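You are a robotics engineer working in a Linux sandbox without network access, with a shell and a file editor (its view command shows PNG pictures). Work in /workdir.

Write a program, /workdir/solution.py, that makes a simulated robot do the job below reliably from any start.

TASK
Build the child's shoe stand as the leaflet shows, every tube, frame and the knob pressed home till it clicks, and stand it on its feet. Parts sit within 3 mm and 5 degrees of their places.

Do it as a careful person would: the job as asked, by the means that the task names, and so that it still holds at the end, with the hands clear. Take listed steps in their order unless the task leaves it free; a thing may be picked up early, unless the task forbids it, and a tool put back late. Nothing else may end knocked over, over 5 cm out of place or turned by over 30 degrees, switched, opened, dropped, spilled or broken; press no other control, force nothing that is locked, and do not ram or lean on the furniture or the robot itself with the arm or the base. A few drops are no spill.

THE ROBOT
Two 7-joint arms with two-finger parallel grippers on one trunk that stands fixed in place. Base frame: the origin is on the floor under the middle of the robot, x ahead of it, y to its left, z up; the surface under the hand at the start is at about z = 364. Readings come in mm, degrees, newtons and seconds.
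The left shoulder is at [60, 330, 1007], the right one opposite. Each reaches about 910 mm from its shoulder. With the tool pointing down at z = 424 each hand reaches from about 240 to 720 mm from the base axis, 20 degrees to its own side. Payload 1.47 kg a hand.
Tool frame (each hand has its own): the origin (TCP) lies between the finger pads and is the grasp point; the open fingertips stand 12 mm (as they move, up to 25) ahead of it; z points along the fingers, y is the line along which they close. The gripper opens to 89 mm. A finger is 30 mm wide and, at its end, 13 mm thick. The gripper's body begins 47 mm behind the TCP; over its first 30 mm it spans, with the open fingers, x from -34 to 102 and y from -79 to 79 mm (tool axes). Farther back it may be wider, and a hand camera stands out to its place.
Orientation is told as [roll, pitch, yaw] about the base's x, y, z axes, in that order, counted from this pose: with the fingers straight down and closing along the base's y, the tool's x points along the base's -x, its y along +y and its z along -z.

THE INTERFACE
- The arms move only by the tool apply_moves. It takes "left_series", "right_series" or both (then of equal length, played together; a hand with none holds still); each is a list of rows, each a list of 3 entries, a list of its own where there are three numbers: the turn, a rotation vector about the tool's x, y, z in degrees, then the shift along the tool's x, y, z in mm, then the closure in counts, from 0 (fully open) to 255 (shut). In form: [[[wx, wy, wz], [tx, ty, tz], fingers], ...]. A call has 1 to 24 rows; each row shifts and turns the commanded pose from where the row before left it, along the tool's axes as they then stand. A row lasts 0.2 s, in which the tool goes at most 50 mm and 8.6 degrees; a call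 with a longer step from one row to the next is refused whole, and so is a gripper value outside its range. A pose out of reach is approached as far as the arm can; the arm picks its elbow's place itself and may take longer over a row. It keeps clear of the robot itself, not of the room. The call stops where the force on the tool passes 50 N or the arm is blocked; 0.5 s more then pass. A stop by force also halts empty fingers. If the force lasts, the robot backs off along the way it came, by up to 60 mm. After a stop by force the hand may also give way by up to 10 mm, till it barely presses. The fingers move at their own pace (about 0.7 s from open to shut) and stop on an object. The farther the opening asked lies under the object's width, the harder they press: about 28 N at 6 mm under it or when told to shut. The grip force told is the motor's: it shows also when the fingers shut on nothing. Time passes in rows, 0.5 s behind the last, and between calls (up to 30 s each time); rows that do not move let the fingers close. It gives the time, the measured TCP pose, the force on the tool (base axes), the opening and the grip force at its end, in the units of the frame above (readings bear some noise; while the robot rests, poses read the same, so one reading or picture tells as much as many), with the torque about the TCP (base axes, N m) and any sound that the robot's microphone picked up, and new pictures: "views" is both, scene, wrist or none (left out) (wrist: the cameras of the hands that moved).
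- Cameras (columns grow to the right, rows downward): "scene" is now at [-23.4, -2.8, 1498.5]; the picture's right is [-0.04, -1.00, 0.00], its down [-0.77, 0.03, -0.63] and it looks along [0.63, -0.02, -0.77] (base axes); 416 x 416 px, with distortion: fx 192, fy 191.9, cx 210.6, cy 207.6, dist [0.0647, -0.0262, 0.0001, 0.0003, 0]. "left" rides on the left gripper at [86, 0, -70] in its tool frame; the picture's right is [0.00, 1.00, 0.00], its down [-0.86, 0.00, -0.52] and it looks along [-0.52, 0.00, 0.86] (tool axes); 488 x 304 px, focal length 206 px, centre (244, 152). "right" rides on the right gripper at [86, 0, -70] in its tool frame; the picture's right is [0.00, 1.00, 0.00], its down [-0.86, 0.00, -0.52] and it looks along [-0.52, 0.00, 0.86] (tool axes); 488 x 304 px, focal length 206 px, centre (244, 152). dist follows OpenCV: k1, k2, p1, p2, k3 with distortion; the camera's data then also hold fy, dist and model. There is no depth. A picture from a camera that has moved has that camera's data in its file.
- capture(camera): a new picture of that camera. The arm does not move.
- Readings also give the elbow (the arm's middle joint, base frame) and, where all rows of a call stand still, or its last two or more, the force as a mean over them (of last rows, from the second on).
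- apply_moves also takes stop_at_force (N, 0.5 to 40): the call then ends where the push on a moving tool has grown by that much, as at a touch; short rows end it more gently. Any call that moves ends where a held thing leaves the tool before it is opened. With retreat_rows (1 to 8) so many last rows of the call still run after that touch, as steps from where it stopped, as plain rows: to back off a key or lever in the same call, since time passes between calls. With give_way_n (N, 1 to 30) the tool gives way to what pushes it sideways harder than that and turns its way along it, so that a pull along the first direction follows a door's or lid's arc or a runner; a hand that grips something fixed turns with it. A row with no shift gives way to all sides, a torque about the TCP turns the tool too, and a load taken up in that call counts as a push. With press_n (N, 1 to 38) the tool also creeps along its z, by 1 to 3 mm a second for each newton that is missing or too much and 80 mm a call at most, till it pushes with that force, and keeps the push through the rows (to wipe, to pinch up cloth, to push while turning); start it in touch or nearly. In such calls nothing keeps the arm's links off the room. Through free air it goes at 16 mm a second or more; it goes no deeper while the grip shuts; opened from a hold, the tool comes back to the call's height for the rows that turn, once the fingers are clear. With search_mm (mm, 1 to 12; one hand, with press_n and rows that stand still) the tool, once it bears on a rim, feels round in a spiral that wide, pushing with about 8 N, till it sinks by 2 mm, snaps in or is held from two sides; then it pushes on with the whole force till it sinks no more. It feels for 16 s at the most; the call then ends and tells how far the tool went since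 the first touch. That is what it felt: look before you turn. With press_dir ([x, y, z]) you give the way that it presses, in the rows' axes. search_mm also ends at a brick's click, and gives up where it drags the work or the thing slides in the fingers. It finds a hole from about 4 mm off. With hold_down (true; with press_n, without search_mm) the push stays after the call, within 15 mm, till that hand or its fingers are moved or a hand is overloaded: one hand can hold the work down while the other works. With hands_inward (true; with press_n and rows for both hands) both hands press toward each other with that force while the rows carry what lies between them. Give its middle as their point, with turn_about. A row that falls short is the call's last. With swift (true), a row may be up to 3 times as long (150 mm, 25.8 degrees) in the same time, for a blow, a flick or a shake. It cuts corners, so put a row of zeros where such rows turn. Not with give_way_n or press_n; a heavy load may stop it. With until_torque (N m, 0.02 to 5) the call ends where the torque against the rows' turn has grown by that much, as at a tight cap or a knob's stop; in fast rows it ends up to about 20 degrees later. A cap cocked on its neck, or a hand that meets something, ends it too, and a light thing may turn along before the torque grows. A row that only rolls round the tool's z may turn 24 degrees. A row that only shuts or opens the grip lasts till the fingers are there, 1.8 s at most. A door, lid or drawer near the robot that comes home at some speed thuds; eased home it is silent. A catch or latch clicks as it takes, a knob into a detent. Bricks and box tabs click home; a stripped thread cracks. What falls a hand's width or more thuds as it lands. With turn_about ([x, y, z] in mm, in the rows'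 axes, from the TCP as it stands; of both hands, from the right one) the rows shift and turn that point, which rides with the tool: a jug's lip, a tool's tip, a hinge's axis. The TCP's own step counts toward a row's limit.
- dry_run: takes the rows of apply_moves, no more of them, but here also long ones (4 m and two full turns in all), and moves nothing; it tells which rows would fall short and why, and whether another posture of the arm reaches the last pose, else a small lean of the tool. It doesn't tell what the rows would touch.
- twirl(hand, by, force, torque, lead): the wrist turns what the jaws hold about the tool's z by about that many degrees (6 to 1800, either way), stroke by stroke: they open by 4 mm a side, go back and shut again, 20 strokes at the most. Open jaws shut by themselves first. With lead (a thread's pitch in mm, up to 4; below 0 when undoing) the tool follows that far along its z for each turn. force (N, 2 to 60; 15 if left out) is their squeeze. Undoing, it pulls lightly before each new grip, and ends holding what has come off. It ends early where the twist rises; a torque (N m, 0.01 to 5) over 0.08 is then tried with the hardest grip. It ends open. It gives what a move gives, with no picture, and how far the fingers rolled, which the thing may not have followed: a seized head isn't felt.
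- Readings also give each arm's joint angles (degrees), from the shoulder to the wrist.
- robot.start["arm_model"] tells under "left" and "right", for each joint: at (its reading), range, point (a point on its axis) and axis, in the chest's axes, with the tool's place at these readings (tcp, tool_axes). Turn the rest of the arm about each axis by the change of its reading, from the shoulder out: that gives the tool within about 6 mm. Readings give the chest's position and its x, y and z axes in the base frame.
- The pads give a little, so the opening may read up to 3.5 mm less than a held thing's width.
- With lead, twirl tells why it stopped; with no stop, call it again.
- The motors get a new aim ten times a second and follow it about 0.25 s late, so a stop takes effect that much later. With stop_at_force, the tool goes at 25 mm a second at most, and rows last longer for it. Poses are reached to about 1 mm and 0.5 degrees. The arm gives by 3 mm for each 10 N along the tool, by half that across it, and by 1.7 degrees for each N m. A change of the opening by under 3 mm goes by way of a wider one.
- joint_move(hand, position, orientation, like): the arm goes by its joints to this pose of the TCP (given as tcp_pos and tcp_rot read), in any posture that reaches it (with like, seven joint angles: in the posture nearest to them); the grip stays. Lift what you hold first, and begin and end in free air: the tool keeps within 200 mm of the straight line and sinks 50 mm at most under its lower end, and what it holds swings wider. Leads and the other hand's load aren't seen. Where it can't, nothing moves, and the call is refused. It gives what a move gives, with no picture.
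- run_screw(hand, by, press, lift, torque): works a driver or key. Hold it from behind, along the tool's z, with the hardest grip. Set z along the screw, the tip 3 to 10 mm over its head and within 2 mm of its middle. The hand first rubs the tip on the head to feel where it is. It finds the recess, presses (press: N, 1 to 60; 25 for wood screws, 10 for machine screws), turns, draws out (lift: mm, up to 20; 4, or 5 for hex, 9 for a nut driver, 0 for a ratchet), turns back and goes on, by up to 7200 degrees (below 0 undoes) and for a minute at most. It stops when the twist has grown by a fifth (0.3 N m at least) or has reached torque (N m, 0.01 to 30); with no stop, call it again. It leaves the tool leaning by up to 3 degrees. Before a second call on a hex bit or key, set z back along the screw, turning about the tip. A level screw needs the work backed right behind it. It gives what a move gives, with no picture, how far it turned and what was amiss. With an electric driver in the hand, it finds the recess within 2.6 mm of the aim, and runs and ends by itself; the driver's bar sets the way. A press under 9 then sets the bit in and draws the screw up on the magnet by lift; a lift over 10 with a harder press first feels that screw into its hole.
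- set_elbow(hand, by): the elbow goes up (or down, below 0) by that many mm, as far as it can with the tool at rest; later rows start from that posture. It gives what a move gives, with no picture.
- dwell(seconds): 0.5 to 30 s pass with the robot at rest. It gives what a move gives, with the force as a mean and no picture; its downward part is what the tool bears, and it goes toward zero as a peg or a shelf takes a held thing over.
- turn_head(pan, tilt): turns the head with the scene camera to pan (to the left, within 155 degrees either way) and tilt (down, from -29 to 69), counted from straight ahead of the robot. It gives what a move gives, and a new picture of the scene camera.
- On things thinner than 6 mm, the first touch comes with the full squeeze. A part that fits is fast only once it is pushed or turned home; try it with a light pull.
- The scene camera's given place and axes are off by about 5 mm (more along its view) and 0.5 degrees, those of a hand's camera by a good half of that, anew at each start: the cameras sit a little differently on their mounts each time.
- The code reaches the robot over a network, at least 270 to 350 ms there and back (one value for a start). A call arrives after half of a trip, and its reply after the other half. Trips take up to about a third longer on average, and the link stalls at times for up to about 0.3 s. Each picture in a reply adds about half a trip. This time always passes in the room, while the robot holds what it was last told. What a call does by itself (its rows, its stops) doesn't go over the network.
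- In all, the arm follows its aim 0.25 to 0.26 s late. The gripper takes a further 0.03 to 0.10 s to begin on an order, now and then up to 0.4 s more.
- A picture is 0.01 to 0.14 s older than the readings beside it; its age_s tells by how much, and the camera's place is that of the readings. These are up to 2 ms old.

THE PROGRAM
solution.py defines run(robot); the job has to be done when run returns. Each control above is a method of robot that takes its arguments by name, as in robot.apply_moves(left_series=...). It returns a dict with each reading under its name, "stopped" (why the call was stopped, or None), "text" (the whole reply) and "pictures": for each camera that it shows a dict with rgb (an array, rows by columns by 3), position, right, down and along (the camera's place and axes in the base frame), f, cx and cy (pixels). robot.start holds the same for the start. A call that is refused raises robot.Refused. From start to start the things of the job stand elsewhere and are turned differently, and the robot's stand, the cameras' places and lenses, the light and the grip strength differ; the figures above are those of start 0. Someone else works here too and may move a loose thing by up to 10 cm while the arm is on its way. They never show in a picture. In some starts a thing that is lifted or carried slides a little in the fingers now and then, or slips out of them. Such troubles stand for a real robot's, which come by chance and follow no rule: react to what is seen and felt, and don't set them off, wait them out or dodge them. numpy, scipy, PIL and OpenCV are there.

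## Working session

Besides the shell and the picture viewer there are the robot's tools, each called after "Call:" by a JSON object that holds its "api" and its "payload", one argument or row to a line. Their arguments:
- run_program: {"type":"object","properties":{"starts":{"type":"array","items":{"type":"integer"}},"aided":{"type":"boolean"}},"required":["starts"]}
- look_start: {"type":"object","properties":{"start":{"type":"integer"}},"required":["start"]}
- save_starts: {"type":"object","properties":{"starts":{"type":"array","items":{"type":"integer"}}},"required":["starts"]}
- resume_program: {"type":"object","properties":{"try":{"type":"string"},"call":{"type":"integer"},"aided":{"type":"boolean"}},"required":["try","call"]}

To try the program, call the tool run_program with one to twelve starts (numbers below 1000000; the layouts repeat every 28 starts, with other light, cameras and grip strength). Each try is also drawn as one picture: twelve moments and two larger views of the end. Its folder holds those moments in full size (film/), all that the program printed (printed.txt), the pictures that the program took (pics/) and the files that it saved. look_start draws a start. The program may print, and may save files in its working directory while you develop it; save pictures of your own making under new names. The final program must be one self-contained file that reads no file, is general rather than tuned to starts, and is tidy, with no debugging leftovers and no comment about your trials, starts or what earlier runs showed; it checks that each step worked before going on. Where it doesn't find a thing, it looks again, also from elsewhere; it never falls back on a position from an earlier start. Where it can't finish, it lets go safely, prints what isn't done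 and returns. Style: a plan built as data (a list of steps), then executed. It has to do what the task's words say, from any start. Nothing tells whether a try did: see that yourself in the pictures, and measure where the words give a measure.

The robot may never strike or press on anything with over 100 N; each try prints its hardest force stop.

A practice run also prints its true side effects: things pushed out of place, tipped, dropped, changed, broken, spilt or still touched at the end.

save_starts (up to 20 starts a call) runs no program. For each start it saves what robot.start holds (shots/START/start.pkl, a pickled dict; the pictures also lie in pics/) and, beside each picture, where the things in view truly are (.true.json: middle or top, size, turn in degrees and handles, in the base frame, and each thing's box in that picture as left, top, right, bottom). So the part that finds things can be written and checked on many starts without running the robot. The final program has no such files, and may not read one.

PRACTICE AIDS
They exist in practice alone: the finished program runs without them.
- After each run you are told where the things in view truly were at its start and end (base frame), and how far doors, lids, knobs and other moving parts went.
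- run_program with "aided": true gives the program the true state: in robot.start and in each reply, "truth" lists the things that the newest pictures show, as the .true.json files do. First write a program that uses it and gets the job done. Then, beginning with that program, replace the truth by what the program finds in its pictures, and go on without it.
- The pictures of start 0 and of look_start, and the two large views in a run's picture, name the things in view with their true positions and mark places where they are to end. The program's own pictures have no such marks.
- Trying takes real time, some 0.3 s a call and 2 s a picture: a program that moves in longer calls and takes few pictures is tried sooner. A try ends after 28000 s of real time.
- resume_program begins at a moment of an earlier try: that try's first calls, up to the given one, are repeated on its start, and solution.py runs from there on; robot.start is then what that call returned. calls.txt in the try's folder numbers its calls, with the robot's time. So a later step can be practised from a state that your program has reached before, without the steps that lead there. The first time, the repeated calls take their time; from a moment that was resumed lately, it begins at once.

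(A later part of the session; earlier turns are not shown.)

```bash
cd /workdir && cat src/e_arm.py src/d_plan.py
```

```text
# ------------------------------------------------------------------ the robot

SHUT = 255


def closure_for(opening):
    return int(np.interp(opening, [0, 36.8, 53.8, 89], [SHUT, 150, 100, 0]))


def opening_at(closure):
    return float(np.interp(closure, [0, 100, 150, SHUT], [89, 53.8, 36.8, 0]))


class Link:
    """Passes calls to the robot and keeps its latest readings and what it heard."""

    def __init__(self, robot):
        self.robot = robot
        self.state = dict(robot.start)
        self.sounds = []

    def call(self, name, **arguments):
        try:
            reply = getattr(self.robot, name)(**arguments)
        except self.robot.Refused as refusal:
            raise Trouble(f"{name} was refused: {refusal}") from refusal
        self.state.update(reply)
        for line in reply["text"].splitlines():
            if line.startswith("heard"):
                self.sounds.append(line.partition(":")[2].strip())
        return reply

    def snaps(self):
        return sum(sound.count("snap") + sound.count("click") for sound in self.sounds)


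class Load:
    """What a hand holds: its width between the pads, its pose in the tool frame, and the opening that frees it."""

    def __init__(self, name, width, pose, opening):
        self.name, self.width, self.pose, self.opening = name, width, pose, opening


class Arm:
    def __init__(self, link, name):
        self.link, self.name, self.side = link, name, SIDE[name]
        self.eye = Eye()
        self.offset = np.zeros(3)       # the camera's data place the tool better than the readings
        self.closure = 0
        self.aim = self.pose
        self.rest = tool_at([470, self.side * 480, 1100], self.side * 20, 20)
        self.load = None

    def reading(self, what):
        return self.link.state[f"{self.name}_{what}"]

    @property
    def pose(self):
        rotation = Rotation.from_euler("xyz", self.reading("tcp_rot"), degrees=True).as_matrix()
        return rigid(rotation @ TOOL_ZERO, np.array(self.reading("tcp_pos")) + self.offset)

    @property
    def force(self):
        return np.array(self.reading("force"), float)

    @property
    def opening(self):
        return float(self.reading("opening"))

    @property
    def twist(self):
        """How far the arm is wound out of the upright plane through its shoulder."""
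        return float(abs(np.array(self.reading("joint angles"))[2::2]).max())

    @property
    def strained(self):
        return self.twist > 130 or (not self.load and self.reading("joint angles")[5] < 0)

    @property
    def holds(self):
        return self.load is not None and -4.5 < self.opening - self.load.width < 4.5

    @property
    def balls(self):
        balls = hand_balls(max(self.opening, opening_at(self.closure)))
        return np.vstack([balls, carried(part_balls(self.load.name), self.load.pose)]) if self.load else balls

    def rows(self, poses):
        steps = [inv(a) @ b for a, b in zip([self.aim] + poses, poses)]
        return [[turn_of(step).round(4).tolist(), step[:3, 3].round(3).tolist(), self.closure] for step in steps]

    def move(self, *targets, step=40.0, angle=7.5, rest=0, **options):
        """Goes through the poses. Returns why it was stopped, or None."""
        way = between([self.aim, *targets], step, angle)
        way += [way[-1]] * rest
        for first in range(0, len(way), 24):
            part = way[first:first + 24]
            reply = self.link.call("apply_moves", **{f"{self.name}_series": self.rows(part)}, **options)
            self.aim = part[-1]
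            if reply["stopped"]:
                self.aim = self.pose
                return str(reply["stopped"])
        return None

    def go(self, *targets, **options):
        """A move through free air."""
        stopped = self.move(*targets, **options)
        self.aim = self.pose
        distance, turned = gap(self.pose, targets[-1])
        if self.load and not self.holds:
            raise Trouble(f"{NAMES[self.load.name]} slipped from the fingers")
        if stopped or distance > 12 or turned > 5:
            raise Trouble(f"the {self.name} arm did not get there ({stopped or 'out of reach'})")

    def settle(self, target, within=0.9):
        """Goes to a pose nearby and works off what is left."""
        for _ in range(3):
            distance, turned = gap(self.pose, target)
            if distance < within and turned < 0.4:
                break
            self.aim = self.pose
            self.go(target, step=20)

    def press(self, depth, force, step=3):
        """Goes straight down till it meets this force. Returns whether it did."""
        return self.move(shifted(self.aim, z=-depth), step=step, stop_at_force=force) is not None

    def feel_round(self):
        """Feels in a spiral for the hole on whose rim the load bears, and pushes it in."""
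        self.move(self.aim, rest=2, press_n=12, search_mm=7, press_dir=(-self.aim[2, :3]).tolist())
        self.aim = self.pose

    def can_follow(self, *targets):
        reply = self.link.call("dry_run", **{f"{self.name}_series": self.rows(list(targets))})
        return "fall short" not in reply["text"]

    def grip(self, closure):
        self.closure = closure
        self.move(self.aim)

    def release(self, rise, straight_up=True):
        """Opens the fingers and takes them up, or back along their own line."""
        self.grip(closure_for(self.load.opening))
        self.load = None
        self.move(shifted(self.aim, z=rise) if straight_up else self.aim @ rigid(None, [0, 0, -rise]), step=25)
        self.aim = self.pose

    def look(self):
        picture = self.link.call("capture", camera=self.name)["pictures"][self.name]
        view = View(picture, self.eye, self.opening)
        change = view.tool[:3, 3] - self.pose[:3, 3]
        if norm(self.offset + change) < 4:
            self.offset = self.offset + change
            self.aim = shifted(self.aim, *change)
        return view

    def swing(self, target):
        """Goes by the joints, into the posture with the elbow up."""
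        angles = Rotation.from_matrix(target[:3, :3] @ TOOL_ZERO).as_euler("xyz", degrees=True)
        base = -self.side * outward(self.name, target[:3, 3])
        self.link.call("joint_move", hand=self.name, position=(target[:3, 3] - self.offset).tolist(),
                       orientation=angles.tolist(), like=[base, 0, 0, 100, 0, 70, 0])
        self.aim = self.pose


# ------------------------------------------------------------------ reach and room

SHOULDER = {"left": np.array([60.0, 330.0, 1007.0]), "right": np.array([60.0, -330.0, 1007.0])}
SIDE = {"left": 1, "right": -1}
WRIST_BACK, WRIST_OFFSET, WRIST_REACH = 247.0, 76.0, 638.0
UPPER_ARM, FOREARM = 298.0, 351.0
FINGER_TIP, FINGER_HALF = 24.5, 15.0


def outward(hand, place):
    """The direction from a shoulder to a place, seen from above."""
    return heading(np.asarray(place)[:2] - SHOULDER[hand][:2])


def facing(hand, tool):
    """How far the tool is turned from facing straight away from its shoulder."""
    return wrap(heading(tool[:3, 1]) + 90 - outward(hand, tool[:3, 3]))


def spare_reach(hand, tool):
    """How much farther the arm could stretch; below zero where the pose is not reached."""
    axis = tool[:3, 2]
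    span = SHOULDER[hand] - (tool[:3, 3] - WRIST_BACK * axis)
    along = span @ axis
    spare = WRIST_REACH - np.hypot(along, norm(span - along * axis) - WRIST_OFFSET)
    return float(min(spare, 3 * (140 - abs(facing(hand, tool)))))


def hand_balls(opening):
    """The gripper and wrist as balls (x, y, z, radius) in the tool frame."""
    half = opening / 2
    balls = [(0, 0, -82, 36), (0, 0, -125, 45), (0, 0, -170, 48), (0, 0, -215, 50), (0, 0, -250, 50),
             (84, 0, -76, 26), (50, 0, -85, 25)]
    for s in (1, -1):
        balls += [(x, s * (half + 5), z, 7) for x in (-9, 9) for z in (17, 2, -13)]
        balls += [(0, s * (half + 14), -30, 16), (0, s * (half / 2 + 36), -58, 20), (0, s * 26, -85, 34)]
    return np.array(balls, float)


def frame_balls(colour):
    balls = [(*(np.array(a) + t * (np.array(b) - np.array(a))), 8, 8)
             for a, b in BARS for t in np.linspace(0.02, 0.98, 12)]
    balls += [(*s, z, 13) for s in SOCKETS for z in {13, max(13, BOSS_HEIGHT[colour] - 12)}]
    return np.array(balls, float)


def tube_balls(name):
    return np.array([[0, 0, z, TUBE_WIDTH[name] / 2] for z in np.linspace(6, TUBE_LENGTH - 6, 12)])


def part_balls(name):
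    if name == "knob":
        return np.array([[0, 0, 15, 15.0]])
    return tube_balls(name) if name in TUBE_WIDTH else frame_balls(name)


def box(pose, size):
    """A box that stands on the origin of the pose."""
    return pose @ rigid(None, [0, 0, size[2] / 2]), np.array(size, float) / 2


def frame_boxes(colour, pose):
    boxes = [box(pose @ flat(*(np.add(a, b) / 2), 0, heading(np.subtract(b, a))),
                 (norm(np.subtract(b, a)), BAR, BAR_HEIGHT[colour])) for a, b in BARS]
    return boxes + [box(pose @ flat(*s, 0, 0), (25, 25, BOSS_HEIGHT[colour])) for s in SOCKETS]


def box_corners(item):
    return apply(item[0], item[1] * np.array(list(itertools.product((1, -1), repeat=3))))


def arm_balls(hand, tools):
    """The middles of balls along the wrist and the forearm, with the elbow up."""
    axes = tools[:, :3, 2]
    back = tools[:, :3, 3] - WRIST_BACK * axes
    wrist = back + WRIST_OFFSET * unit(across(SHOULDER[hand] - back, axes))
    span = wrist - SHOULDER[hand]
    length = np.minimum(np.linalg.norm(span, axis=1, keepdims=True), UPPER_ARM + FOREARM - 1)
    along = (UPPER_ARM ** 2 - FOREARM ** 2 + length ** 2) / (2 * length)
    elbow = SHOULDER[hand] + along * unit(span) \
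        + 0.8 * np.sqrt(np.maximum(UPPER_ARM ** 2 - along ** 2, 0)) * unit(across(np.array([0, 0, 1.0]), unit(span)))
    return np.vstack([wrist + share * (elbow - wrist) for share in (0, 0.15, 0.3, 0.45, 0.6)])


def room(poses, balls, boxes, hand=None):
    """The least gap (40 at most) between the boxes and the balls, taken through the poses by that hand."""
    poses = np.array(poses)
    middles = (poses[:, None, :3, :3] @ balls[None, :, :3, None])[..., 0] + poses[:, None, :3, 3]
    middles, radii = middles.reshape(-1, 3), np.tile(balls[:, 3], len(poses))
    if hand:
        arm = arm_balls(hand, poses)
        middles, radii = np.vstack([middles, arm]), np.r_[radii, np.full(len(arm), 66.0)]
    least = 40.0
    for pose, half in boxes:
        near = abs(middles[:, 2] - pose[2, 3]) < abs(pose[2, :3]) @ half + radii + least
        if near.any():
            out = abs((middles[near] - pose[:3, 3]) @ pose[:3, :3]) - half
            distance = np.sqrt((np.maximum(out, 0) ** 2).sum(1)) + np.minimum(out.max(1), 0)
            least = min(least, float((distance - radii[near]).min()))
    return least


def bar_grasp(place, direction, tilt, clearance=2.0):
    """The tool, in a frame's axes, with its fingertips astride a bar and just off the table."""
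    t = np.radians(tilt)
    ahead = FINGER_TIP * np.sin(t) - FINGER_HALF * np.cos(t) * min(tilt / 35, 1)
    along = np.array([np.cos(np.radians(direction)), np.sin(np.radians(direction))])
    return tool_at([*(np.array(place) - ahead * along),
                    FINGER_TIP * np.cos(t) + FINGER_HALF * np.sin(t) + clearance], direction, tilt)


def frame_grasps():
    """(cost, tool in the frame's axes); those near the frame's middle cost least."""
    roof = heading([110 - KNEE, -RAIL])
    bars = [(0, (35, 0), 90), (14, (-80, 0), 90), (18, (-15, RAIL), 0), (18, (-15, -RAIL), 0),
            (22, (88, 43), roof), (22, (88, -43), -roof)]
    return [(cost + abs(tilt - 22) * 0.35, bar_grasp(place, direction + back, tilt))
            for cost, place, direction in bars for back in (0, 180) for tilt in range(0, 60, 5)]


FRAME_GRASPS = frame_grasps()
BAR_OPENING, FRAME_HOVER = 32.0, 22.0
TUBE_GRIP = TUBE_LENGTH - 14        # where a tube is held, from its lower end


def carry_ways(hand, start, hover):
    """Ways for a frame from where it lies to just over its place, the simplest first."""
    high = hover[2, 3] - start[2, 3]
    for lift in (50, 170):
        up = shifted(start, z=lift)
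        if lift > high:
            yield [start, up, shifted(hover, z=lift - high), hover]
            yield [start, up, flat(*hover[:2, 3], up[2, 3], yaw_of(start)), shifted(hover, z=lift - high), hover]
    for aside, x in itertools.product((SIDE[hand] * 230, SIDE[hand] * 290, SIDE[hand] * 360, -SIDE[hand] * 250), (40, -20, -80)):
        via = shifted(hover, x=x, y=aside, z=max(10, 75 - high))
        over = shifted(hover, z=max(0, 75 - high))
        for lift in (75, 130, 35):
            up = shifted(start, z=lift)
            yield [start, up, via, over, hover]
            yield [start, up, flat(*via[:2, 3], max(up[2, 3], start[2, 3] + 75), yaw_of(start)), via, over, hover]


def plan_carry(colour, start, goal, boxes, worst=np.inf):
    """The best (hand, grasp, way of the frame) to take a frame to just over its goal, or None."""
    hover = shifted(goal, z=FRAME_HOVER)
    balls, body = hand_balls(BAR_OPENING), frame_balls(colour)
    tight = min(2, room([start], body, boxes) - 1.5)
    choices = []
    for hand, (cost, grasp) in itertools.product(SIDE, FRAME_GRASPS):
        spare = min(spare_reach(hand, pose @ grasp) for pose in (start, shifted(start, z=60), goal, shifted(hover, z=20)))
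        cost += 0.5 * max(0, 25 - spare)
        if spare > 0 and cost < worst:
            choices.append((cost, hand, grasp))
    ways = {hand: [[way, None, None] for way in carry_ways(hand, start, hover)] for hand in SIDE}
    for _, hand, grasp in sorted(choices, key=lambda item: item[0]):
        if room([shifted(pose, z=z) @ grasp for pose in (start, goal) for z in (0, 30, 60)], balls, boxes, hand) < 3:
            continue
        for entry in ways[hand]:
            way, steps, free = entry
            if free is False or any(spare_reach(hand, pose @ grasp) < 0 for pose in way):
                continue
            if free is None:
                steps = entry[1] = between(way[1:], 25, 8)
                free = entry[2] = (room(between([shifted(start, z=32), way[1]], 15, 8), body, boxes) > tight
                                   and room(steps, body, boxes) > 8)
            if free and all(spare_reach(hand, pose @ grasp) >= 0 for pose in steps) \
                    and room([pose @ grasp for pose in steps], balls, boxes, hand) > 10:
                return hand, grasp, way
    return None


END_OVER_END = rigid(turn([180, 0, 0]), [0, 0, TUBE_LENGTH])


def lying_grasp(pose, table, along, skew, back, tilt):
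    """The tool with its fingertips astride a lying tube, so far from the tube's lower end, and the
    tube's pose when the pads, which come down askew to it, have turned it their way."""
    place = apply(pose, [0, 0, along])
    pinched = flat(*place, skew) @ shifted(pose, *-place)
    tool = bar_grasp(place[:2], heading(pinched[:3, 2]) + back, tilt, max(2, place[2] - table - 11))
    return shifted(tool, z=table), pinched


def plan_pickup(name, pose, table, boxes):
    """(hand, the tube's pose with its upper end left free, grasp, opening) for a lying tube, or None."""
    attitudes = [(0, tilt) for tilt in (0, 15, 30, 45, 55, 65)] + [(180, tilt) for tilt in (0, 30, 45)]
    for askew, play, needed in ((0, 16, 2), (0, 9, 0), (20, 18, 0), (0, 6, -3), (35, 26, 0), (20, 14, -3)):
        choices, opening = [], TUBE_WIDTH[name] + play
        for hand, end, along, skew, (back, tilt) in itertools.product(
                SIDE, (pose, pose @ END_OVER_END), range(6, 71, 8), {askew, -askew}, attitudes):
            tool = lying_grasp(end, table, along, skew, back, tilt)[0]
            spare = min(spare_reach(hand, tool), spare_reach(hand, shifted(tool, z=60)))
            if spare > 5 and (along < 25 or not back or not tilt):
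                cost = 0.4 * abs(tilt - 10) + 0.2 * back + 0.2 * abs(along - 55) + 0.2 * abs(facing(hand, tool)) \
                    + 0.03 * abs(tool[1, 3] - SHOULDER[hand][1]) + max(0, 30 - spare)
                choices.append((cost, hand, end, (along, skew, back, tilt), tool))
        for _, hand, end, grasp, tool in sorted(choices, key=lambda item: item[0]):
            if room([shifted(tool, z=z) for z in (0, 20, 40, 60)], hand_balls(opening), boxes, hand) > needed:
                return hand, end, grasp, opening
    return None


def plan_handover(giver, taker, held, tilt, place):
    """The giver's tool pose and the taker's grasp for passing a tube on with both arms at ease.

    The two hands close square to each other, so that between them they set the tube straight.
    """
    def strain(hand, tool):
        return norm(turn_of(inv(tool_at(place, outward(hand, place), 35)) @ tool) * [1, 1, 0.45]) ** 2

    choices = []
    for turned, lean, roll, side in itertools.product(range(-60, 61, 15), range(30, 76, 15), range(-120, 121, 15), (90, -90)):
        tool = tool_at([0, 0, 0], outward(giver, place) + turned, lean) @ flat(0, 0, 0, roll)
        tool = shifted(tool, *(place - apply(tool @ held, [0, 0, TUBE_LENGTH / 2])))
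        grasp = tool_at([0, 0, TUBE_GRIP], side, tilt)
        choices.append((strain(giver, tool) + strain(taker, tool @ held @ grasp), tool, grasp))
    return min(choices, key=lambda item: item[0])[1:]


def least_tilt(hand, places, azimuth=None, spare=25, tilts=range(25, 65, 5)):
    """The most upright tilt of the tool with which the hand reaches all the places."""
    for tilt in tilts:
        if all(spare_reach(hand, tool_at(place, outward(hand, place) if azimuth is None else azimuth, tilt)) > spare
               for place in places):
            return tilt
    return None


def find_way(hand, start, goal, balls, boxes):
    """Tool poses from start to goal, over or round whatever stands between."""
    ways = []
    sideways = [(0, 0), (0, 140 * SIDE[hand]), (0, 240 * SIDE[hand]), (0, -140 * SIDE[hand]), (-140, 0)]
    for rise, (x, y), end in itertools.product((0, 40, 80, 130, 190, 250, 320), sideways, (0, 1)):
        top = min(start[2, 3], goal[2, 3]) + rise
        a, b = (shifted(pose, z=max(0, top - pose[2, 3])) for pose in (start, goal))
        vias = [shifted((a, b)[end], x, y, max(a[2, 3], b[2, 3]) - (a, b)[end][2, 3])] if x or y else []
        if abs(facing(hand, a) - facing(hand, b)) > 120:       # the wrist must turn by way of its middle
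            place = vias[0][:3, 3] if vias else (a[:3, 3] + b[:3, 3]) / 2
            half = (facing(hand, a) + facing(hand, b)) / 2 + outward(hand, place) - heading(a[:3, 1]) - 90
            vias = [rigid(turn([0, 0, half]) @ a[:3, :3], place)]
        if vias or not end:
            way = [start, a, *vias, b, goal]
            ways.append((sum(gap(p, q)[0] for p, q in zip(way, way[1:])) + 3 * abs(x), way))
    tight = min(12, room([start, goal], balls, boxes, hand)) - 1.5
    short = min(0, spare_reach(hand, start), spare_reach(hand, goal)) - 1
    best = min(0, tight), None
    for _, way in sorted(ways, key=lambda item: item[0]):
        over = [way[1]] + between(way[1:-1], 20, 8)
        legs = between(way[:2], 20, 8) + between(way[-2:], 20, 8)
        if all(spare_reach(hand, pose) > short for pose in over) and room(legs, balls, boxes, hand) > tight:
            free = room(over, balls, boxes, hand)
            if free > 12:
                return way[1:]
            best = max(best, (free, way[1:]), key=lambda item: item[0])
    if best[1] is None:
        raise Trouble(f"the {hand} hand has no free way")
    return best[1]


def carried(balls, pose):
    """Balls given in a part's axes, in the axes of the tool that holds it at this pose."""
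    return np.c_[apply(pose, balls[:, :3]), balls[:, 3]]


STAND_LIFT = 30.0


def raising_way(base, end):
    """Poses of the blue frame as the stand is tipped over its feet, lifted, and brought upright over its place."""
    feet = apply(base, [FOOT, 0, 0])
    way = []
    for angle in np.linspace(0, 90, 19):
        share = np.interp(angle, [20, 85], [0, 1])
        place = feet + share * (end[:3, 3] - feet) + [0, 0, np.interp(angle, [30, 52], [0, STAND_LIFT])]
        way.append(rigid(blend(base, end, share)[:3, :3] @ turn([0, -angle, 0]), place) @ rigid(None, [-FOOT, 0, 0]))
    return way
```

```bash
cd /workdir && cat src/f_bench.py; cat dev/inj.py dev/wrap.py dev/mk.py
```

```text
# ------------------------------------------------------------------ what is on the table

FRAMES = ("blue", "white", "red")
END_FOR_END = flat(SOCKETS[0, 0] + SOCKETS[2, 0], 0, 0, 180)       # a frame looks much the same turned so
HOLES = (-2 * HOLE_PITCH, -HOLE_PITCH, 0.0, HOLE_PITCH, 2 * HOLE_PITCH)
HANDY_X = 695.0      # up to here both hands reach all of the stand as it lies
ENOUGH = {"blue": 60, "white": 50, "red": 60, "left": 50, "right": 50, "knob": 12, "shelf": 40, "handrail": 40}


def kind(name):
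    """The boards are named after the hand on whose side they lie."""
    return "board" if name in SIDE else name


class Bench:
    """Where the things are, as last seen."""

    def __init__(self):
        self.z = TABLE_GUESS
        self.near = self.far = self.sides = self.leaflet = None
        self.poses = {}
        self.stock = {board: dict.fromkeys(HOLES, "shelf") for board in SIDE}
        self.built = []
        self.astray = {}        # things that may lie anyhow, and about where
        self.filled = {colour: set() for colour in FRAMES}

    def seat(self, name, place):
        """The pose of a tube's lower end in a board's hole or a frame's socket."""
        if name in SIDE:
            return self.poses[name] @ flat(place, HOLE_ROW, HOLE_FLOOR, 90)
        return self.poses[name] @ flat(*SOCKETS[place], BOSS_HEIGHT[name] - SOCKET_DEPTH, 0)

    def over(self, colour, socket):
        """Where the tool is when it holds a tube over a socket."""
        return apply(self.seat(colour, socket), [0, 0, TUBE_GRIP + 50])

    @staticmethod
    def middle(name, pose):
        length = TUBE_LENGTH if name in TUBE_WIDTH else KNOB_HEIGHT if name == "knob" else 0
        return apply(pose, [0, 0, length / 2])

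    def boxes_of(self, name):
        pose = self.poses[name]
        if name == "knob":
            return [box(pose, (KNOB_WIDTH, KNOB_WIDTH, KNOB_HEIGHT))]
        if name in TUBE_WIDTH:
            return [box(pose, (TUBE_WIDTH[name], TUBE_WIDTH[name], TUBE_LENGTH))]
        if name in SIDE:
            return [box(pose, (240, 120, BOARD_HEIGHT))] + [
                box(self.seat(name, place), (16, 16, TUBE_LENGTH)) for place in self.stock[name]]
        return frame_boxes(name, pose) + [
            box(self.seat(name, socket), (16, 16, TUBE_LENGTH)) for socket in self.filled[name]]

    def things(self, without=()):
        return [item for name in self.poses if name not in without for item in self.boxes_of(name)]

    def boxes(self, without=()):
        """All that a hand or its load must keep clear of, but for the table top."""
        if self.leaflet is None:
            return self.things(without)
        foot = rigid(turn([0, 20, 0]), [self.far, np.mean(self.leaflet), self.z])
        return self.things(without) + [box(foot @ flat(20, 0, 0, 0), (40, np.ptp(self.leaflet), 300))]

    def table(self):
        return box(flat(self.near + 400, np.mean(self.sides), self.z - 30, 0), (800, np.ptp(self.sides), 30))

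    def on_table(self, points, margin=0):
        x, y = np.asarray(points)[..., 0], np.asarray(points)[..., 1]
        return bool(((x > self.near + margin) & (y > self.sides[0] + margin) & (y < self.sides[1] - margin)).all())

    def fit(self, views, name, pose=None, freedom=None, **options):
        pose = self.poses[name] if pose is None else pose
        blockers = [box_corners(item) for item in self.things([] if name in (*SIDE, *self.built) else [name])]
        if name in self.built and lean_of(pose) > 20:
            blockers = []
        blockers = [corners for corners in blockers if corners[:, 2].max() > pose[2, 3] + 35]
        shape = "fallen knob" if name == "knob" and lean_of(pose) > 45 else kind(name)
        return Fit(views, shape, pose, freedom or (ROUND if shape == "knob" else FLAT), blockers, **options)

    def levels(self, name):
        """The heights at which a thing may rest."""
        if name in self.built:
            return [self.z + LEVEL[name]]
        if name == "knob":
            return [self.z + BOARD_HEIGHT, self.z]
        if name not in self.astray:
            return [self.z]
        if name in TUBE_WIDTH:
            tops = [LEVEL[colour] + BOSS_HEIGHT[colour] - 5 for colour in self.built[1:]]
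        else:
            tops = [LEVEL[name] + 8] * bool(self.built)
        return [self.z + height for height in (5, BOARD_HEIGHT, *tops)]

    def guesses(self, view, name, around=None, reach=0):
        """Rough poses of a thing in a view, near a place or anywhere on the table, the best first."""
        area = (self.near - 10, self.far + 80, *self.sides) if around is None else (
            around[0] - reach, around[0] + reach, around[1] - reach, around[1] + reach)
        shapes, blockers = [kind(name)], []
        if name == "knob" and self.built:
            shapes.append("fallen knob")
        if name in (*TUBE_WIDTH, "knob") and self.built:
            alike = [item for other in ("white", "knob") if other in self.poses and other != name
                     for item in self.boxes_of(other)]
            tall = [item for item in self.boxes([name]) if item[1][2] > 50]
            floor = box(flat(self.near - 200, np.mean(self.sides), self.z, 0), (400, 1400, 0))
            blockers = [box_corners(item) for item in (*alike, *tall, floor)]
        poses = []
        for _, pose in sorted((found for shape in shapes for z in self.levels(name)
                               for found in search(view, shape, z, area, 3, blockers)), key=lambda found: -found[0]):
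            if name in SIDE and abs(wrap(yaw_of(pose) - yaw_of(self.poses[name]))) > 90:
                pose = pose @ flat(0, 0, 0, 180)
            if self.plausible(name, pose):
                poses.append(pose)
        return poses

    def plausible(self, name, pose):
        if name == "knob":
            over = any((abs(apply(inv(self.poses[board]), pose[:3, 3])[:2]) < [120, 60]).all() for board in SIDE)
            loose = [item for colour in FRAMES if colour in self.poses and colour not in self.built
                     for item in self.boxes_of(colour)]
            return over == (pose[2, 3] > self.z + 20) and pose[0, 3] < self.far - 20 \
                and room([flat(*pose[:2, 3], self.z + 5, 0)], np.array([[0, 0, 0, 1.0]]), loose) > 8
        return name not in SIDE or all(gap(pose, self.poses[other])[0] > 100 for other in SIDE if other != name)

    def spot(self, view, name, around, reach):
        """Searches one view for a thing that rests level; returns its best fit, or None."""
        fits = [self.fit([view], name, pose) for pose in self.guesses(view, name, around, reach)]
        if name in FRAMES:
            fits += [self.fit([view], name, fit.pose @ END_FOR_END) for fit in fits]
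        fits = [fit for fit in fits if fit.good(ENOUGH[name] * 1.5, 0.65)]
        return max(fits, key=lambda fit: fit.count * fit.share, default=None)

    def spot_knob(self, views, places, reach, least):
        """Searches near these places for the knob; returns the fit on which most views agree, if at least so many do."""
        fits = list(filter(None, (self.spot(view, "knob", place, reach) for view in views for place in places)))
        log('knobs', [(np.round(self.middle("knob", f.pose)).tolist(), f.count, round(f.share, 2), round(lean_of(f.pose))) for f in fits])  # DEV

        def votes(fit):
            return sum(norm(self.middle("knob", fit.pose) - self.middle("knob", other.pose)) < 10 for other in fits)

        return max((fit for fit in fits if votes(fit) >= least),
                   key=lambda fit: (votes(fit), fit.count * fit.share), default=None)

    def spot_slanted(self, views, name, around):
        """Searches several views for a thing that may lie at a slant; returns its best fit, or None."""
        def best(poses):
            fits = [self.fit(views, name, pose, FREE, spans=(12, 9, 7, 5, 3, 2)) for pose in poses]
            return max((fit for fit in fits if self.could_rest(name, fit.pose)),
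                       key=lambda fit: fit.count * fit.share, default=None)

        fit = best([pose for view in views for pose in self.guesses(view, name, around, 130)[:4]])
        if fit and name in TUBE_WIDTH:
            fit = best([fit.pose @ flat(0, 0, along, 0) for along in (0, -15, 15, -35, 35, -60, 60)])
        elif fit:
            fit = best([fit.pose, fit.pose @ END_FOR_END])
        log('     slanted', *((fit.count, fit.share, six(fit.pose)) if fit else [None]))  # DEV
        if not fit or not fit.good(ENOUGH[name] * 3, 0.74 if name in TUBE_WIDTH else 0.5):
            return None
        level = self.resting(name, fit.pose)
        if abs(apply(fit.pose, part_balls(name)[:, :3]) - apply(level, part_balls(name)[:, :3])).max() < 4:
            fit.pose = level
        return fit

    def could_rest(self, name, pose):
        """Whether a thing would lie on something at this pose, neither sunk into it nor in the air."""
        if name in TUBE_WIDTH and abs(lean_of(pose) - 90) > 35:
            return False
        sunk = -6 if name in TUBE_WIDTH else -14
        return sunk < room([pose], part_balls(name), [*self.boxes([name]), self.table()]) < 10

    def resting(self, name, pose):
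        """The pose of a thing that has come to rest level on the table under this pose."""
        if name in TUBE_WIDTH and lean_of(pose) > 45:
            return flat(*self.middle(name, pose)[:2], self.z, heading(pose[:3, 2])) @ SHAPES[name].lying
        return flat(*pose[:2, 3], self.z, yaw_of(pose))

    def update(self, view, name):
        """Corrects a thing's pose from a view; returns whether the view shows it about where it was."""
        fit = self.fit([view], name)
        log('   see', name, fit.count, fit.share, six(inv(self.poses[name]) @ fit.pose)[[0, 1, 5]])  # DEV
        enough = 25 if name in self.built and fit.share >= 0.8 else ENOUGH[name]
        if not fit.good(enough, 0.85 if name == "knob" else 0.7):
            other = self.spot(view, name, self.poses[name][:3, 3], 130)
            if other and other.count > 1.15 * fit.count:
                log('   spotted', name, other.count, other.share, six(inv(self.poses[name]) @ other.pose)[[0, 1, 5]])  # DEV
                distance, turned = gap(other.pose, self.poses[name])
                self.move(name, other.pose)
                return distance < 20 and turned < 20
        if fit.good(enough):
            self.move(name, fit.pose)
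        return fit.good(enough)

    def add_built(self, name):
        self.built.append(name)
        self.astray.pop(name, None)

    def piece(self, name):
        """The parts that are in one piece with this one."""
        return self.built if name in self.built else [name]

    def move(self, name, pose):
        for other in set(self.piece(name)) - {name}:
            self.poses[other] = pose @ inv(self.poses[name]) @ self.poses[other]
        self.poses[name] = pose

    def calibrate(self, views):
        """Finds how a hand's camera sits on its mount, and with it where the things in its views lie."""
        eye = views[0].eye
        for spans in ((9, 6, 4), (3, 2)):
            seen = {}
            for name in (*FRAMES, *SIDE):
                fits = [fit for fit in (self.fit([view], name, spans=spans) for view in views) if fit.good(80, 0.5)]
                fits = [fit for fit in fits if gap(fit.pose, fits[0].pose)[0] < 15]
                if len(fits) > 1:
                    seen[name] = fits
            if len(seen) < 2:
                raise Trouble("too little was seen to calibrate a hand's camera")

            def poses(x):
                return [fits[0].pose @ flat(x[6 + 3 * i], x[7 + 3 * i], 0, x[8 + 3 * i])
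                        for i, fits in enumerate(seen.values())]

            def errors(x):
                return np.concatenate([trace.errors(pose, trace.view.camera @ nudge(x[:6]))
                                       for pose, fits in zip(poses(x), seen.values())
                                       for fit in fits for trace in fit.traces])

            x = solve(errors, [3, 3, 3, 0.4, 0.4, 0.4] + [10, 10, 5] * len(seen))
            log('calib', six(eye.error @ nudge(x[:6])), float(np.median(abs(errors(x)))), {k: len(v) for k, v in seen.items()})  # DEV
            eye.error = eye.error @ nudge(x[:6])
            self.poses.update(zip(seen, poses(x)))

    def read_stock(self, views, board):
        """Finds the black handrail, which tells along which side of the board the tubes stand."""
        def brightness(choice):
            pose = self.poses[board] @ flat(0, 0, 0, choice[0]) @ flat(choice[1], HOLE_ROW, 0, 0)
            line = apply(pose, [[0, 0, z] for z in range(60, 141, 8)])
            values = []
            for view in views:
                pixels = view.project(line)
                shown = view.inside(pixels) & (view.sample(view.hidden(), pixels) < 0.5)
                values += list(view.sample(view.map("grey"), pixels)[shown])
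            return np.mean(values) if len(values) > 5 else np.inf

        half_turn, place = min(itertools.product((0, 180), HOLES), key=brightness)
        log('stock', board, half_turn, place, np.array([brightness(c) for c in itertools.product((0, 180), HOLES)]))  # DEV
        self.poses[board] = self.poses[board] @ flat(0, 0, 0, half_turn)
        self.stock[board] = {**dict.fromkeys(HOLES, "shelf"), place: "handrail"}

    def choose_site(self):
        """The blue frame's place: apex toward the robot, as far from the edge as is handy, clear of all else."""
        body, boxes = frame_balls("blue"), self.boxes(["blue"])
        middle = (self.poses["left"][1, 3] + self.poses["right"][1, 3]) / 2
        best = np.inf, None
        for x, y, yaw in itertools.product(self.near + np.arange(135, 216, 10), range(-90, 91, 10), (180, 172, 188)):
            pose = flat(x, middle + y, self.z, yaw)
            free = room([pose], body, boxes)
            cost = 3 * max(0, 22 - free) + 0.4 * abs(x + 0.4 * abs(middle + y) - HANDY_X) \
                + 0.1 * abs(y) + 0.15 * abs(middle + y) + 0.8 * abs(yaw - 180)
            if free > 3 and cost < best[0]:
                best = cost, pose
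        if best[1] is None:
            raise Trouble("there is no room to build")
        return best[1]

    def free_places(self, name, close_to):
        """Where else a part could rest on the table, the nearest places first."""
        body, boxes = part_balls(name), self.boxes([name])
        middle = self.middle(name, close_to)
        attitude = shifted(self.resting(name, close_to), -middle[0], -middle[1])
        places = itertools.product(np.arange(self.near + 60, self.far - 20, 30),
                                   np.arange(self.sides[0] + 60, self.sides[1] - 60, 40), range(-180, 180, 30))
        for x, y, turned in sorted(places, key=lambda p: norm(p[:2] - middle[:2]) + 1.2 * abs(p[2])):
            pose = flat(x, y, 0, turned) @ attitude
            if self.on_table(apply(pose, body[:, :3]), 10 if name in FRAMES else 45) and room([pose], body, boxes) > 10:
                yield pose

    def standing_place(self):
        """Where the blue frame's feet go when the stand is raised, so that all its feet are clear."""
        base = self.poses["blue"]
        feet = np.array([[-w, v, 10, 10] for w in range(0, int(STAND_LENGTH) + 1, 15) for v in (-RAIL, 0, RAIL)], float)
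        boxes = self.boxes(self.built)
        x = self.near + np.clip((self.far - self.near - STAND_LENGTH) / 2 - 15, 25, 50)
        places = [flat(x, base[1, 3] + y, self.z, yaw) for y in range(-100, 101, 10) for yaw in (180, 172, 188)]
        return min(places, key=lambda pose: 3 * max(0, 20 - room([pose], feet, boxes))
                   + 0.1 * abs(pose[1, 3] - base[1, 3]) + 0.3 * abs(wrap(yaw_of(pose) - yaw_of(base))))
import sys,pickle,subprocess
def build(modes):
    subprocess.run(['python','/workdir/dev/mk.py','/workdir/dev/wrap.py'])
    M={}
    for s,(m,last) in modes.items():
        st=pickle.load(open(f'/workdir/shots/{s}/start.pkl','rb')); M[tuple(st['left_tcp_pos']+st['right_tcp_pos'])]=(s,m,last)
    assert len(M)==len(modes)
    open('/workdir/solution.py','a').write(f'\nMODES={M!r}\n'+open('/workdir/dev/inj_body.py').read()); print(list(modes))


import pickle,time,base64
STATE = __STATE__
T0=time.time()
LOG=open('log.txt','w')
def log(*a): print(*[np.round(x,2) if isinstance(x,(float,np.ndarray,np.floating)) else x for x in a],flush=True,file=LOG)
import warnings; warnings.simplefilter('ignore')
def six(T): return np.r_[T[:3,3],Rotation.from_matrix(T[:3,:3]).as_euler('xyz',degrees=True)]
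np.set_printoptions(suppress=True,linewidth=200)
class Rec:
    def __init__(s,robot): s.r=robot; s.log=[]; s.start=robot.start; s.Refused=robot.Refused; s.n=0; s.first=0
    def __getattr__(s,name):
        f=getattr(s.r,name)
        def g(**k):
            s.n+=1
            r=f(**k); s.log.append((s.n,name,k,r))
            if 'heard' in r['text']: log('   #',s.n,[l for l in r['text'].split('\n') if 'heard' in l])
            if r.get('stopped') and 'as much as was asked' not in str(r['stopped']): log('   #',s.n,'STOP',r['stopped'])
            return r
        return g
def tube_truth(job,name,pose):
    m=apply(pose,[0,0,70]); T=[t for n,nm,k,r in job.link.robot.log[-1:] for t in r.get('truth') or [] if t['name']==name+' tube']
    if not T: return np.round(m),round(lean_of(pose))
    t=min(T,key=lambda t:norm(m-t['centre'])); d=apply(inv(flat(*m,heading(pose[:3,2]))),t['centre'])
    return 'at %s off %s lean %.0f/%.0f'%(np.round(m).astype(int),np.round(d).astype(int),90-abs(90-lean_of(pose)),90-abs(90-t.get('tilt',0)))
def dump(job,number):
    return dict(number=number,n=job.link.robot.n,bench=job.bench.__dict__,arms={h:(a.eye.__dict__,a.offset,a.closure) for h,a in job.arms.items()})
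def dev_step(job,number,text):
    rec=job.link.robot
    if number==0 and STATE:
        st=pickle.loads(base64.b64decode(STATE)); rec.first=st['number']; rec.n=st['n']
        job.bench.__dict__.update(st['bench'])
        for h,(e,o,c) in st['arms'].items():
            a=job.arms[h]; a.eye.__dict__.update(e); a.offset=o; a.closure=c; a.aim=a.pose
    if number<rec.first: return True
    log('==',number,text,'call',rec.n,'t',job.link.state.get('clock'),round(time.time()-T0))
    pickle.dump(dump(job,number),open(f'state{rec.n}.pkl','wb'))
real_run=run
def run(robot):
    rec=Rec(robot)
    try: real_run(rec); log('end',rec.n,round(time.time()-T0))
    finally: pickle.dump(rec.log,open('log.pkl','wb'))
import sys,glob,base64
# mk.py wrapper [state.pkl]
src=''.join(open(f).read() for f in sorted(glob.glob('/workdir/src/*.py')))
w=open(sys.argv[1]).read()
w=w.replace('__STATE__',repr(base64.b64encode(open(sys.argv[2],'rb').read()).decode()) if len(sys.argv)>2 else 'None')
open('/workdir/solution.py','w').write(src+w)
```

```bash
cd /workdir && cat dev/inj_body.py dev/ed.py dev/sum.sh dev/story.sh; cat src/c_vision.py
```

```text
# fault injection for testing the recovery code
import random
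def injecting(action,mode,rng,lo=1,hi=15):
    def step(job,*args):
        key=(action.__name__,args); S=job.__dict__.setdefault('inj',{})
        if key in S: return action(job,*args)
        S[key]=1
        if isinstance(mode,(int,float)):
            real_take=job.take
            def take(arm,*a):
                real_take(arm,*a); y=inv(arm.load.pose)[:3,1]
                arm.load.pose=arm.load.pose@rigid(turn(y*mode)); log('LEAN',mode)
            job.take=take
            try: return action(job,*args)
            finally: job.take=real_take
        if mode[0]=='p':
            real_fit=job.fit_upright; ang,up=mode[1:]
            def fit(arm,*a):
                job.fit_upright=real_fit; b=job.bench
                arm.load.pose=rigid(turn([0,ang,0]))@arm.load.pose@flat(0,0,-up,0); log('PIVOT',ang,up)
                return real_fit(arm,*a)
            job.fit_upright=fit
            return action(job,*args)
        left=[rng.randint(lo,hi)]; real=job.link.call
        def call(name,**k):
            for arm in job.arms.values():
                rows=k.get(arm.name+'_series')
                if name=='apply_moves' and rows and arm.load and rows[0][2]==255 and left[0] is not None:
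                    wide=closure_for(arm.load.width+16); at=None
                    for i,r in enumerate(rows):
                        if norm(r[1])>1: left[0]-=1
                        if left[0]<0 and at is None: at=i
                    if k.get('stop_at_force'):
                        k={arm.name+'_series':(rows:=[])}; at=0
                    if at is not None:
                        rows+=[[[0,0,0],[0,0,0],255] for _ in range(max(0,at+7-len(rows)))]
                        for r in rows[at:at+3]: r[2]=wide
                        del rows[24:]
                        log('DROP',arm.load.name,'call',job.link.robot.n+1,'row',at,'of',len(rows)); left[0]=None
                        r=real(name,**k); real('dwell',seconds=1); return r
            return real(name,**k)
        job.link.call=call
        try: action(job,*args)
        finally: job.link.call=real
    return step
run0=run
def run(robot):
    global carry_out
    seed,modes,last=MODES[tuple(robot.start['left_tcp_pos']+robot.start['right_tcp_pos'])]
    rng=random.Random(seed); log('MODES',seed,modes)
    for i,m in modes.items(): PLAN[i]=(PLAN[i][0],injecting(PLAN[i][1],m,rng,1,15 if 'tube' in PLAN[i][0] else 8 if 'knob' in PLAN[i][0] else 22),PLAN[i][2])
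    del PLAN[last+1:]
    real=carry_out
    def carry_out(job,action,arguments):
        t=real(job,action,arguments)
        if t and len(arguments)==2:
            log('GAVE UP',t); job.bench.astray.clear()
            for n in TUBE_WIDTH:
                if n in job.bench.poses: job.bench.poses.pop(n)
            return None
        return t
    run0(robot)
def sub(p,a,b,new):
    s=open(p).read(); i=s.index(a); j=s.index(b,i) if b else len(s); open(p,'w').write(s[:i]+new+s[j:])
def rep(p,a,b):
    s=open(p).read(); assert a in s,(p,a); open(p,'w').write(s.replace(a,b))
A,P,V,D,E,B,J=['/workdir/src/'+n+'.py' for n in 'a_core b_parts c_vision d_plan e_arm f_bench g_job'.split()]
for r in "$@"; do echo "$r $(grep -c "heard: snap" $r/log.txt) $(tail -1 $r/log.txt) | $(tail -1 $r/printed.txt | cut -c1-90)"; grep -E "TROUBLE|STOP|spotted|  search|heard: [^s]|, [^s].*'\]$" $r/log.txt | grep -v "^calib" | cut -c1-${W:-170} | head -${N:-8} | sed 's/^/      /'; done
for r in "$@"; do echo "--- $r"; awk '/^==/{on=0; hdr=$0} /DROP|LEAN|TROUBLE/{if(!on){print hdr; on=1}} on' $r/log.txt | grep -v "   see \|recover \|heard: snap\|^==.*end" | grep -v "${X:-slanted\|took\|  press \|unwind\|find .* None\|review\|in hand}" | sed 's/  */ /g' | cut -c1-${W:-150} | uniq; done


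# ------------------------------------------------------------------ vision

class View:
    """One picture, with its camera's geometry."""

    def __init__(self, picture, eye, opening=None):
        self.eye = eye
        self.rgb = np.asarray(picture["rgb"], np.float32)
        self.height, self.width = self.rgb.shape[:2]
        self.given = rigid(np.array([picture[k] for k in ("right", "down", "along")], float).T,
                           picture["position"])
        self.focal = np.array([picture["f"], picture.get("fy", picture["f"])], float)
        self.centre = np.array([picture["cx"], picture["cy"]], float) - 0.5
        self.dist = np.array(picture.get("dist", [0, 0]), float)[:2]
        self.opening = opening
        self.maps = {}

    @property
    def camera(self):
        return self.given @ self.eye.error

    @property
    def tool(self):
        return self.given @ inv(MOUNT)

    def project(self, points, camera=None):
        local = apply(inv(self.camera if camera is None else camera), points)
        xy = local[..., :2] / np.maximum(local[..., 2:], 5.0)
        r2 = np.minimum((xy ** 2).sum(-1, keepdims=True), 2.5)
        return np.clip(xy * (1 + self.dist[0] * r2 + self.dist[1] * r2 ** 2) * self.focal
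                       + self.centre, -4000, 4000)

    def inside(self, pixels, margin=2):
        return ((pixels >= margin) & (pixels <= [self.width - 1 - margin, self.height - 1 - margin])).all(-1)

    def sample(self, image, pixels):
        pixels = np.asarray(pixels, np.float32)
        grid = pixels.reshape(-1, pixels.shape[-2], 2)
        values = cv2.remap(image, grid[..., 0], grid[..., 1], cv2.INTER_CUBIC, borderMode=cv2.BORDER_REPLICATE)
        return values.reshape(pixels.shape[:-1] + image.shape[2:])

    def mask(self, pieces, scale=1):
        """Where the convex pieces (base frame) lie in the picture."""
        mask = np.zeros((self.height * scale, self.width * scale), np.uint8)
        for piece in pieces:
            hull = cv2.convexHull(self.project(piece).astype(np.float32))[:, 0]
            cv2.fillConvexPoly(mask, np.round(((hull + 0.5) * scale - 0.5) * 16).astype(np.int32), 1, shift=4)
        return mask

    def hidden(self, blockers=()):
        fingers = [] if self.opening is None else [apply(self.tool, p) for p in finger_pieces(self.opening)]
        return cv2.dilate(self.mask(fingers + list(blockers)), np.ones((5, 5), np.uint8)).astype(np.float32)

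    def table_colour(self):
        """The commonest colour where the table top is expected."""
        grid = np.array([[x, y, TABLE_GUESS] for x in range(560, 960, 10) for y in range(-450, 450, 10)])
        pixels = self.project(grid)
        pixels = pixels[self.inside(pixels) & (self.sample(self.hidden(), pixels) < 0.5)]
        if len(pixels) < 100:
            pixels = np.array([[u, v] for u in range(0, self.width, 8) for v in range(0, self.height // 2, 8)])
        colours = self.sample(self.rgb, pixels) + 1
        colour = np.median(colours, 0)
        for _ in range(4):
            off = np.log(np.maximum(colours, 1) / colour)
            apart = np.ptp(off, axis=1) + 0.15 * abs(off.mean(1))
            colour = np.median(colours[apart <= np.percentile(apart, 40)], 0)
        return np.maximum(colour, 5).astype(np.float32)

    def map(self, colour):
        """How strongly each pixel has this colour, the table counting as neutral."""
        if not self.maps:
            table = self.table_colour()
            if self.eye.tint is None:
                self.eye.tint = table / table.mean()
            r, g, b = cv2.split(cv2.GaussianBlur(self.rgb, (0, 0), 0.6) / (self.eye.tint * table.mean()))
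            grey = (r + g + b) / 3
            self.maps = {"blue": b - r, "red": np.minimum(r - 2 * g + b, np.maximum(r - g, 0)), "wood": g - b, "grey": grey,
                         "white": grey, "pale": b, "bright": np.minimum(r, np.minimum(g, b)),
                         "dark": 1 - np.maximum(r, np.maximum(g, b))}
        return self.maps[colour]


class Eye:
    """What is learnt about one camera: how it sits on its mount, and its colour cast."""

    def __init__(self):
        self.error = np.eye(4)
        self.tint = None


def nudge(six):
    return rigid(turn(six[3:]), six[:3])


def plan_view(view, colour, z, box, cell, blockers):
    """The colour map seen from straight above on the plane z, and where it is valid."""
    x, y = np.meshgrid(np.arange(box[0], box[1], cell), np.arange(box[2], box[3], cell))
    pixels = view.project(np.stack([x, y, np.full_like(x, z)], -1))
    valid = view.inside(pixels) & (view.sample(view.hidden(blockers), pixels) < 0.5)
    return view.sample(view.map(colour), pixels), valid


def longest_run(flags, values):
    ends = np.flatnonzero(np.diff(np.r_[0, flags, 0])).reshape(-1, 2)
    if not len(ends):
        raise Trouble("the table was not found")
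    first, last = max(ends, key=lambda run: run[1] - run[0])
    return float(values[first]), float(values[last - 1])


def table_limits(view, z, middle, things):
    """The table's front edge and the leaflet's foot (x), and the sides of both (y)."""
    x, y = np.meshgrid(np.arange(380, 1200, 4.0), middle + np.arange(-700, 701, 4.0))
    pixels = view.project(np.stack([x, y, np.full_like(x, z)], -1))
    off = np.log(np.maximum(view.sample(view.rgb, pixels), 1) / view.table_colour())
    apart = np.ptp(off, axis=2) + 0.35 * abs(off.mean(2))
    apart[view.sample(view.hidden(things), pixels) > 0.5] = 0
    apart[~view.inside(pixels)] = 1
    x, y = x[0], y[:, 0]
    near, far = longest_run(np.percentile(apart[abs(y - middle) < 170], 35, axis=0) < 0.085, x)
    sides = longest_run(np.percentile(apart[:, (x > near) & (x < far)], 35, axis=1) < 0.085, y)
    behind = np.median(apart[:, (x > far) & (x < far + 80)], axis=1) > 0.085
    return near, far, sides, longest_run(behind & (y > sides[0] + 30) & (y < sides[1] - 30), y)


def search(view, name, z, box=(420, 1100, -750, 750), count=3, blockers=()):
    """Rough poses (score, pose) of a part that lies flat on the plane z, the best first."""
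    shape = SHAPES[name]
    cell, half = (2.0, 14) if "knob" in name else (4.0, 42)
    pad = half * cell
    wide = (box[0] - pad, box[1] + pad, box[2] - pad, box[3] + pad)
    image, valid = plan_view(view, shape.colour, z + shape.top, wide, cell, blockers)
    if shape.colour in ("white", "pale", "bright"):
        image = np.clip(image - 1, 0, 0.5)
    else:
        image = np.clip(image, 0, 0.25 if name == "board" else 0.5)
    image = (image * valid).astype(np.float32)
    found = []
    yaws = {"knob": [0], "fallen knob": range(-180, 180, 15)}
    for yaw in yaws.get(name, range(-180, 180 if name in BAR_HEIGHT else 0, 5)):
        fine = np.zeros(((2 * half + 1) * 4,) * 2, np.uint8)
        for piece in shape.traced:
            corners = (apply(flat(0, 0, 0, yaw) @ shape.lying, piece)[:, :2] / cell + half + 0.5) * 4
            cv2.fillConvexPoly(fine, cv2.convexHull(np.round(corners - 0.5).astype(np.int32)), 255)
        body = cv2.resize(fine, (2 * half + 1,) * 2, interpolation=cv2.INTER_AREA).astype(np.float32) / 255
        around = cv2.dilate((body > 0.5).astype(np.uint8), np.ones((11, 11), np.uint8)) * (body < 0.05)
        kernel = (body / body.sum() - around / around.sum()).astype(np.float32)
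        score = cv2.matchTemplate(image, kernel, cv2.TM_CCORR)
        for _ in range(2):
            _, best, _, (i, j) = cv2.minMaxLoc(score)
            found.append((best, flat(box[0] + i * cell, box[2] + j * cell, z, yaw)))
            cv2.circle(score, (i, j), int(half * 0.7), -1.0, -1)
    distinct = []
    for score, pose in sorted(found, key=lambda item: -item[0]):
        if all(gap(pose, other)[0] > half * cell * 0.5 or (name in BAR_HEIGHT and gap(pose, other)[1] > 25)
               for _, other in distinct):
            distinct.append((score, pose))
    return [(score, pose @ shape.lying) for score, pose in distinct[:count]]


def outline(view, shape, pose, hidden):
    """Points of the shape's outline (own axes) that the view should show, with their normals."""
    points, normals = [], []
    for piece in shape.traced:
        pixels = view.project(apply(pose, piece))
        hull = cv2.convexHull(pixels.astype(np.float32), returnPoints=False)[:, 0]
        middle = pixels[hull].mean(0)
        for a, b in zip(hull, np.roll(hull, -1)):
            edge = pixels[b] - pixels[a]
            if norm(edge) > 0.3:
                normal = np.array([edge[1], -edge[0]]) / norm(edge)
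                count = int(np.clip(norm(edge) / 2.5, 1, 150))
                shares = (np.arange(count)[:, None] + 0.5) / count
                points.append(piece[a] + shares * (piece[b] - piece[a]))
                normals.append(np.tile(normal * np.sign(normal @ (pixels[a] - middle)), (count, 1)))
    if not points:
        return np.zeros((0, 3)), np.zeros((0, 2))
    points, normals = np.vstack(points), np.vstack(normals)
    pixels = view.project(apply(pose, points))
    keep = view.inside(pixels, 5) & (view.sample(hidden, pixels) < 0.5)
    keep &= apply(inv(view.camera) @ pose, points)[:, 2] > 25
    own = view.mask([apply(pose, piece) for piece in shape.pieces], 3)
    for out in (1.0, 2.5, 4.0):
        cells = np.clip(((pixels + out * normals + 0.5) * 3).astype(int), 0, [own.shape[1] - 1, own.shape[0] - 1])
        keep &= own[cells[:, 1], cells[:, 0]] == 0
    return points[keep], normals[keep]


class Trace:
    """The edges found in a view near a shape's expected outline."""

    def __init__(self, view, shape, pose, hidden, span):
        points, normals = outline(view, shape, pose, hidden)
        self.view, self.expected = view, len(points)
        self.points, self.normals, self.pixels = points[:0], normals[:0], normals[:0]
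        if len(points) < 8:
            return
        pixels = view.project(apply(pose, points))
        offsets = np.arange(-span - 1, span + 1.01, 0.25)
        profile = view.sample(view.map(shape.colour), pixels[:, None] + normals[:, None] * offsets[None, :, None])
        drop, offsets = profile[:, :-6] - profile[:, 6:], offsets[3:-3]
        best = (drop * (1 - 0.3 * (offsets / (span + 1)) ** 2)).argmax(1)
        inner, rows = np.clip(best, 1, len(offsets) - 2), np.arange(len(best))
        a, b, c = drop[rows, inner - 1], drop[rows, inner], drop[rows, inner + 1]
        at = offsets[inner] + np.clip(0.125 * (a - c) / np.minimum(a - 2 * b + c, -1e-9), -0.4, 0.4)
        keep = (best == inner) & (b > max(0.25 * np.percentile(b, 70), 0.025))
        self.points, self.normals = points[keep], normals[keep]
        self.pixels = (pixels + normals * at[:, None])[keep]

    def errors(self, pose, camera=None):
        return ((self.view.project(apply(pose, self.points), camera) - self.pixels) * self.normals).sum(1)


def solve(errors, spread, rounds=3):
    """Robust least squares for parameters that are expected within their spread of zero."""
    spread = np.asarray(spread, float)
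    x = np.zeros(len(spread))
    first = errors(x)
    slopes = np.array([(errors(step) - first) / 0.01 for step in 0.01 * np.eye(len(x))]).T
    for _ in range(rounds * 2):
        now = first + slopes @ x
        weight = 1 / (1 + (now / max(0.5, 2 * np.median(abs(now)))) ** 2)
        x = -np.linalg.solve(slopes.T @ (slopes * weight[:, None]) + np.diag(2 / spread ** 2),
                             slopes.T @ (first * weight))
    return x


FLAT = (30, 30, 1e-3, 1e-3, 1e-3, 10)
ROUND = (30, 30, 1e-3, 1e-3, 1e-3, 1e-3)
FREE = (20, 20, 20, 8, 8, 8)


class Fit:
    """A shape's pose refined on the edges in one or more views."""

    def __init__(self, views, name, pose, freedom=FLAT, blockers=(), spans=(7, 5, 3, 2)):
        shape = SHAPES[name]
        hidden = [view.hidden(blockers) for view in views]
        self.count = self.share = 0
        for span in spans:
            self.pose = pose
            self.traces = [Trace(view, shape, pose, mask, span) for view, mask in zip(views, hidden)]
            if sum(len(trace.points) for trace in self.traces) < 12:
                return
            level = pose @ inv(shape.lying)
            pose = level @ nudge(solve(lambda x: self.errors(level @ nudge(x) @ shape.lying), freedom)) @ shape.lying
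        self.pose = pose
        self.count = int((abs(self.errors(pose)) < shape.blur).sum())
        self.share = self.count / sum(trace.expected for trace in self.traces)

    def errors(self, pose):
        return np.concatenate([trace.errors(pose) for trace in self.traces])

    def good(self, count, share=0.55):
        return self.count >= count and self.share >= share
```

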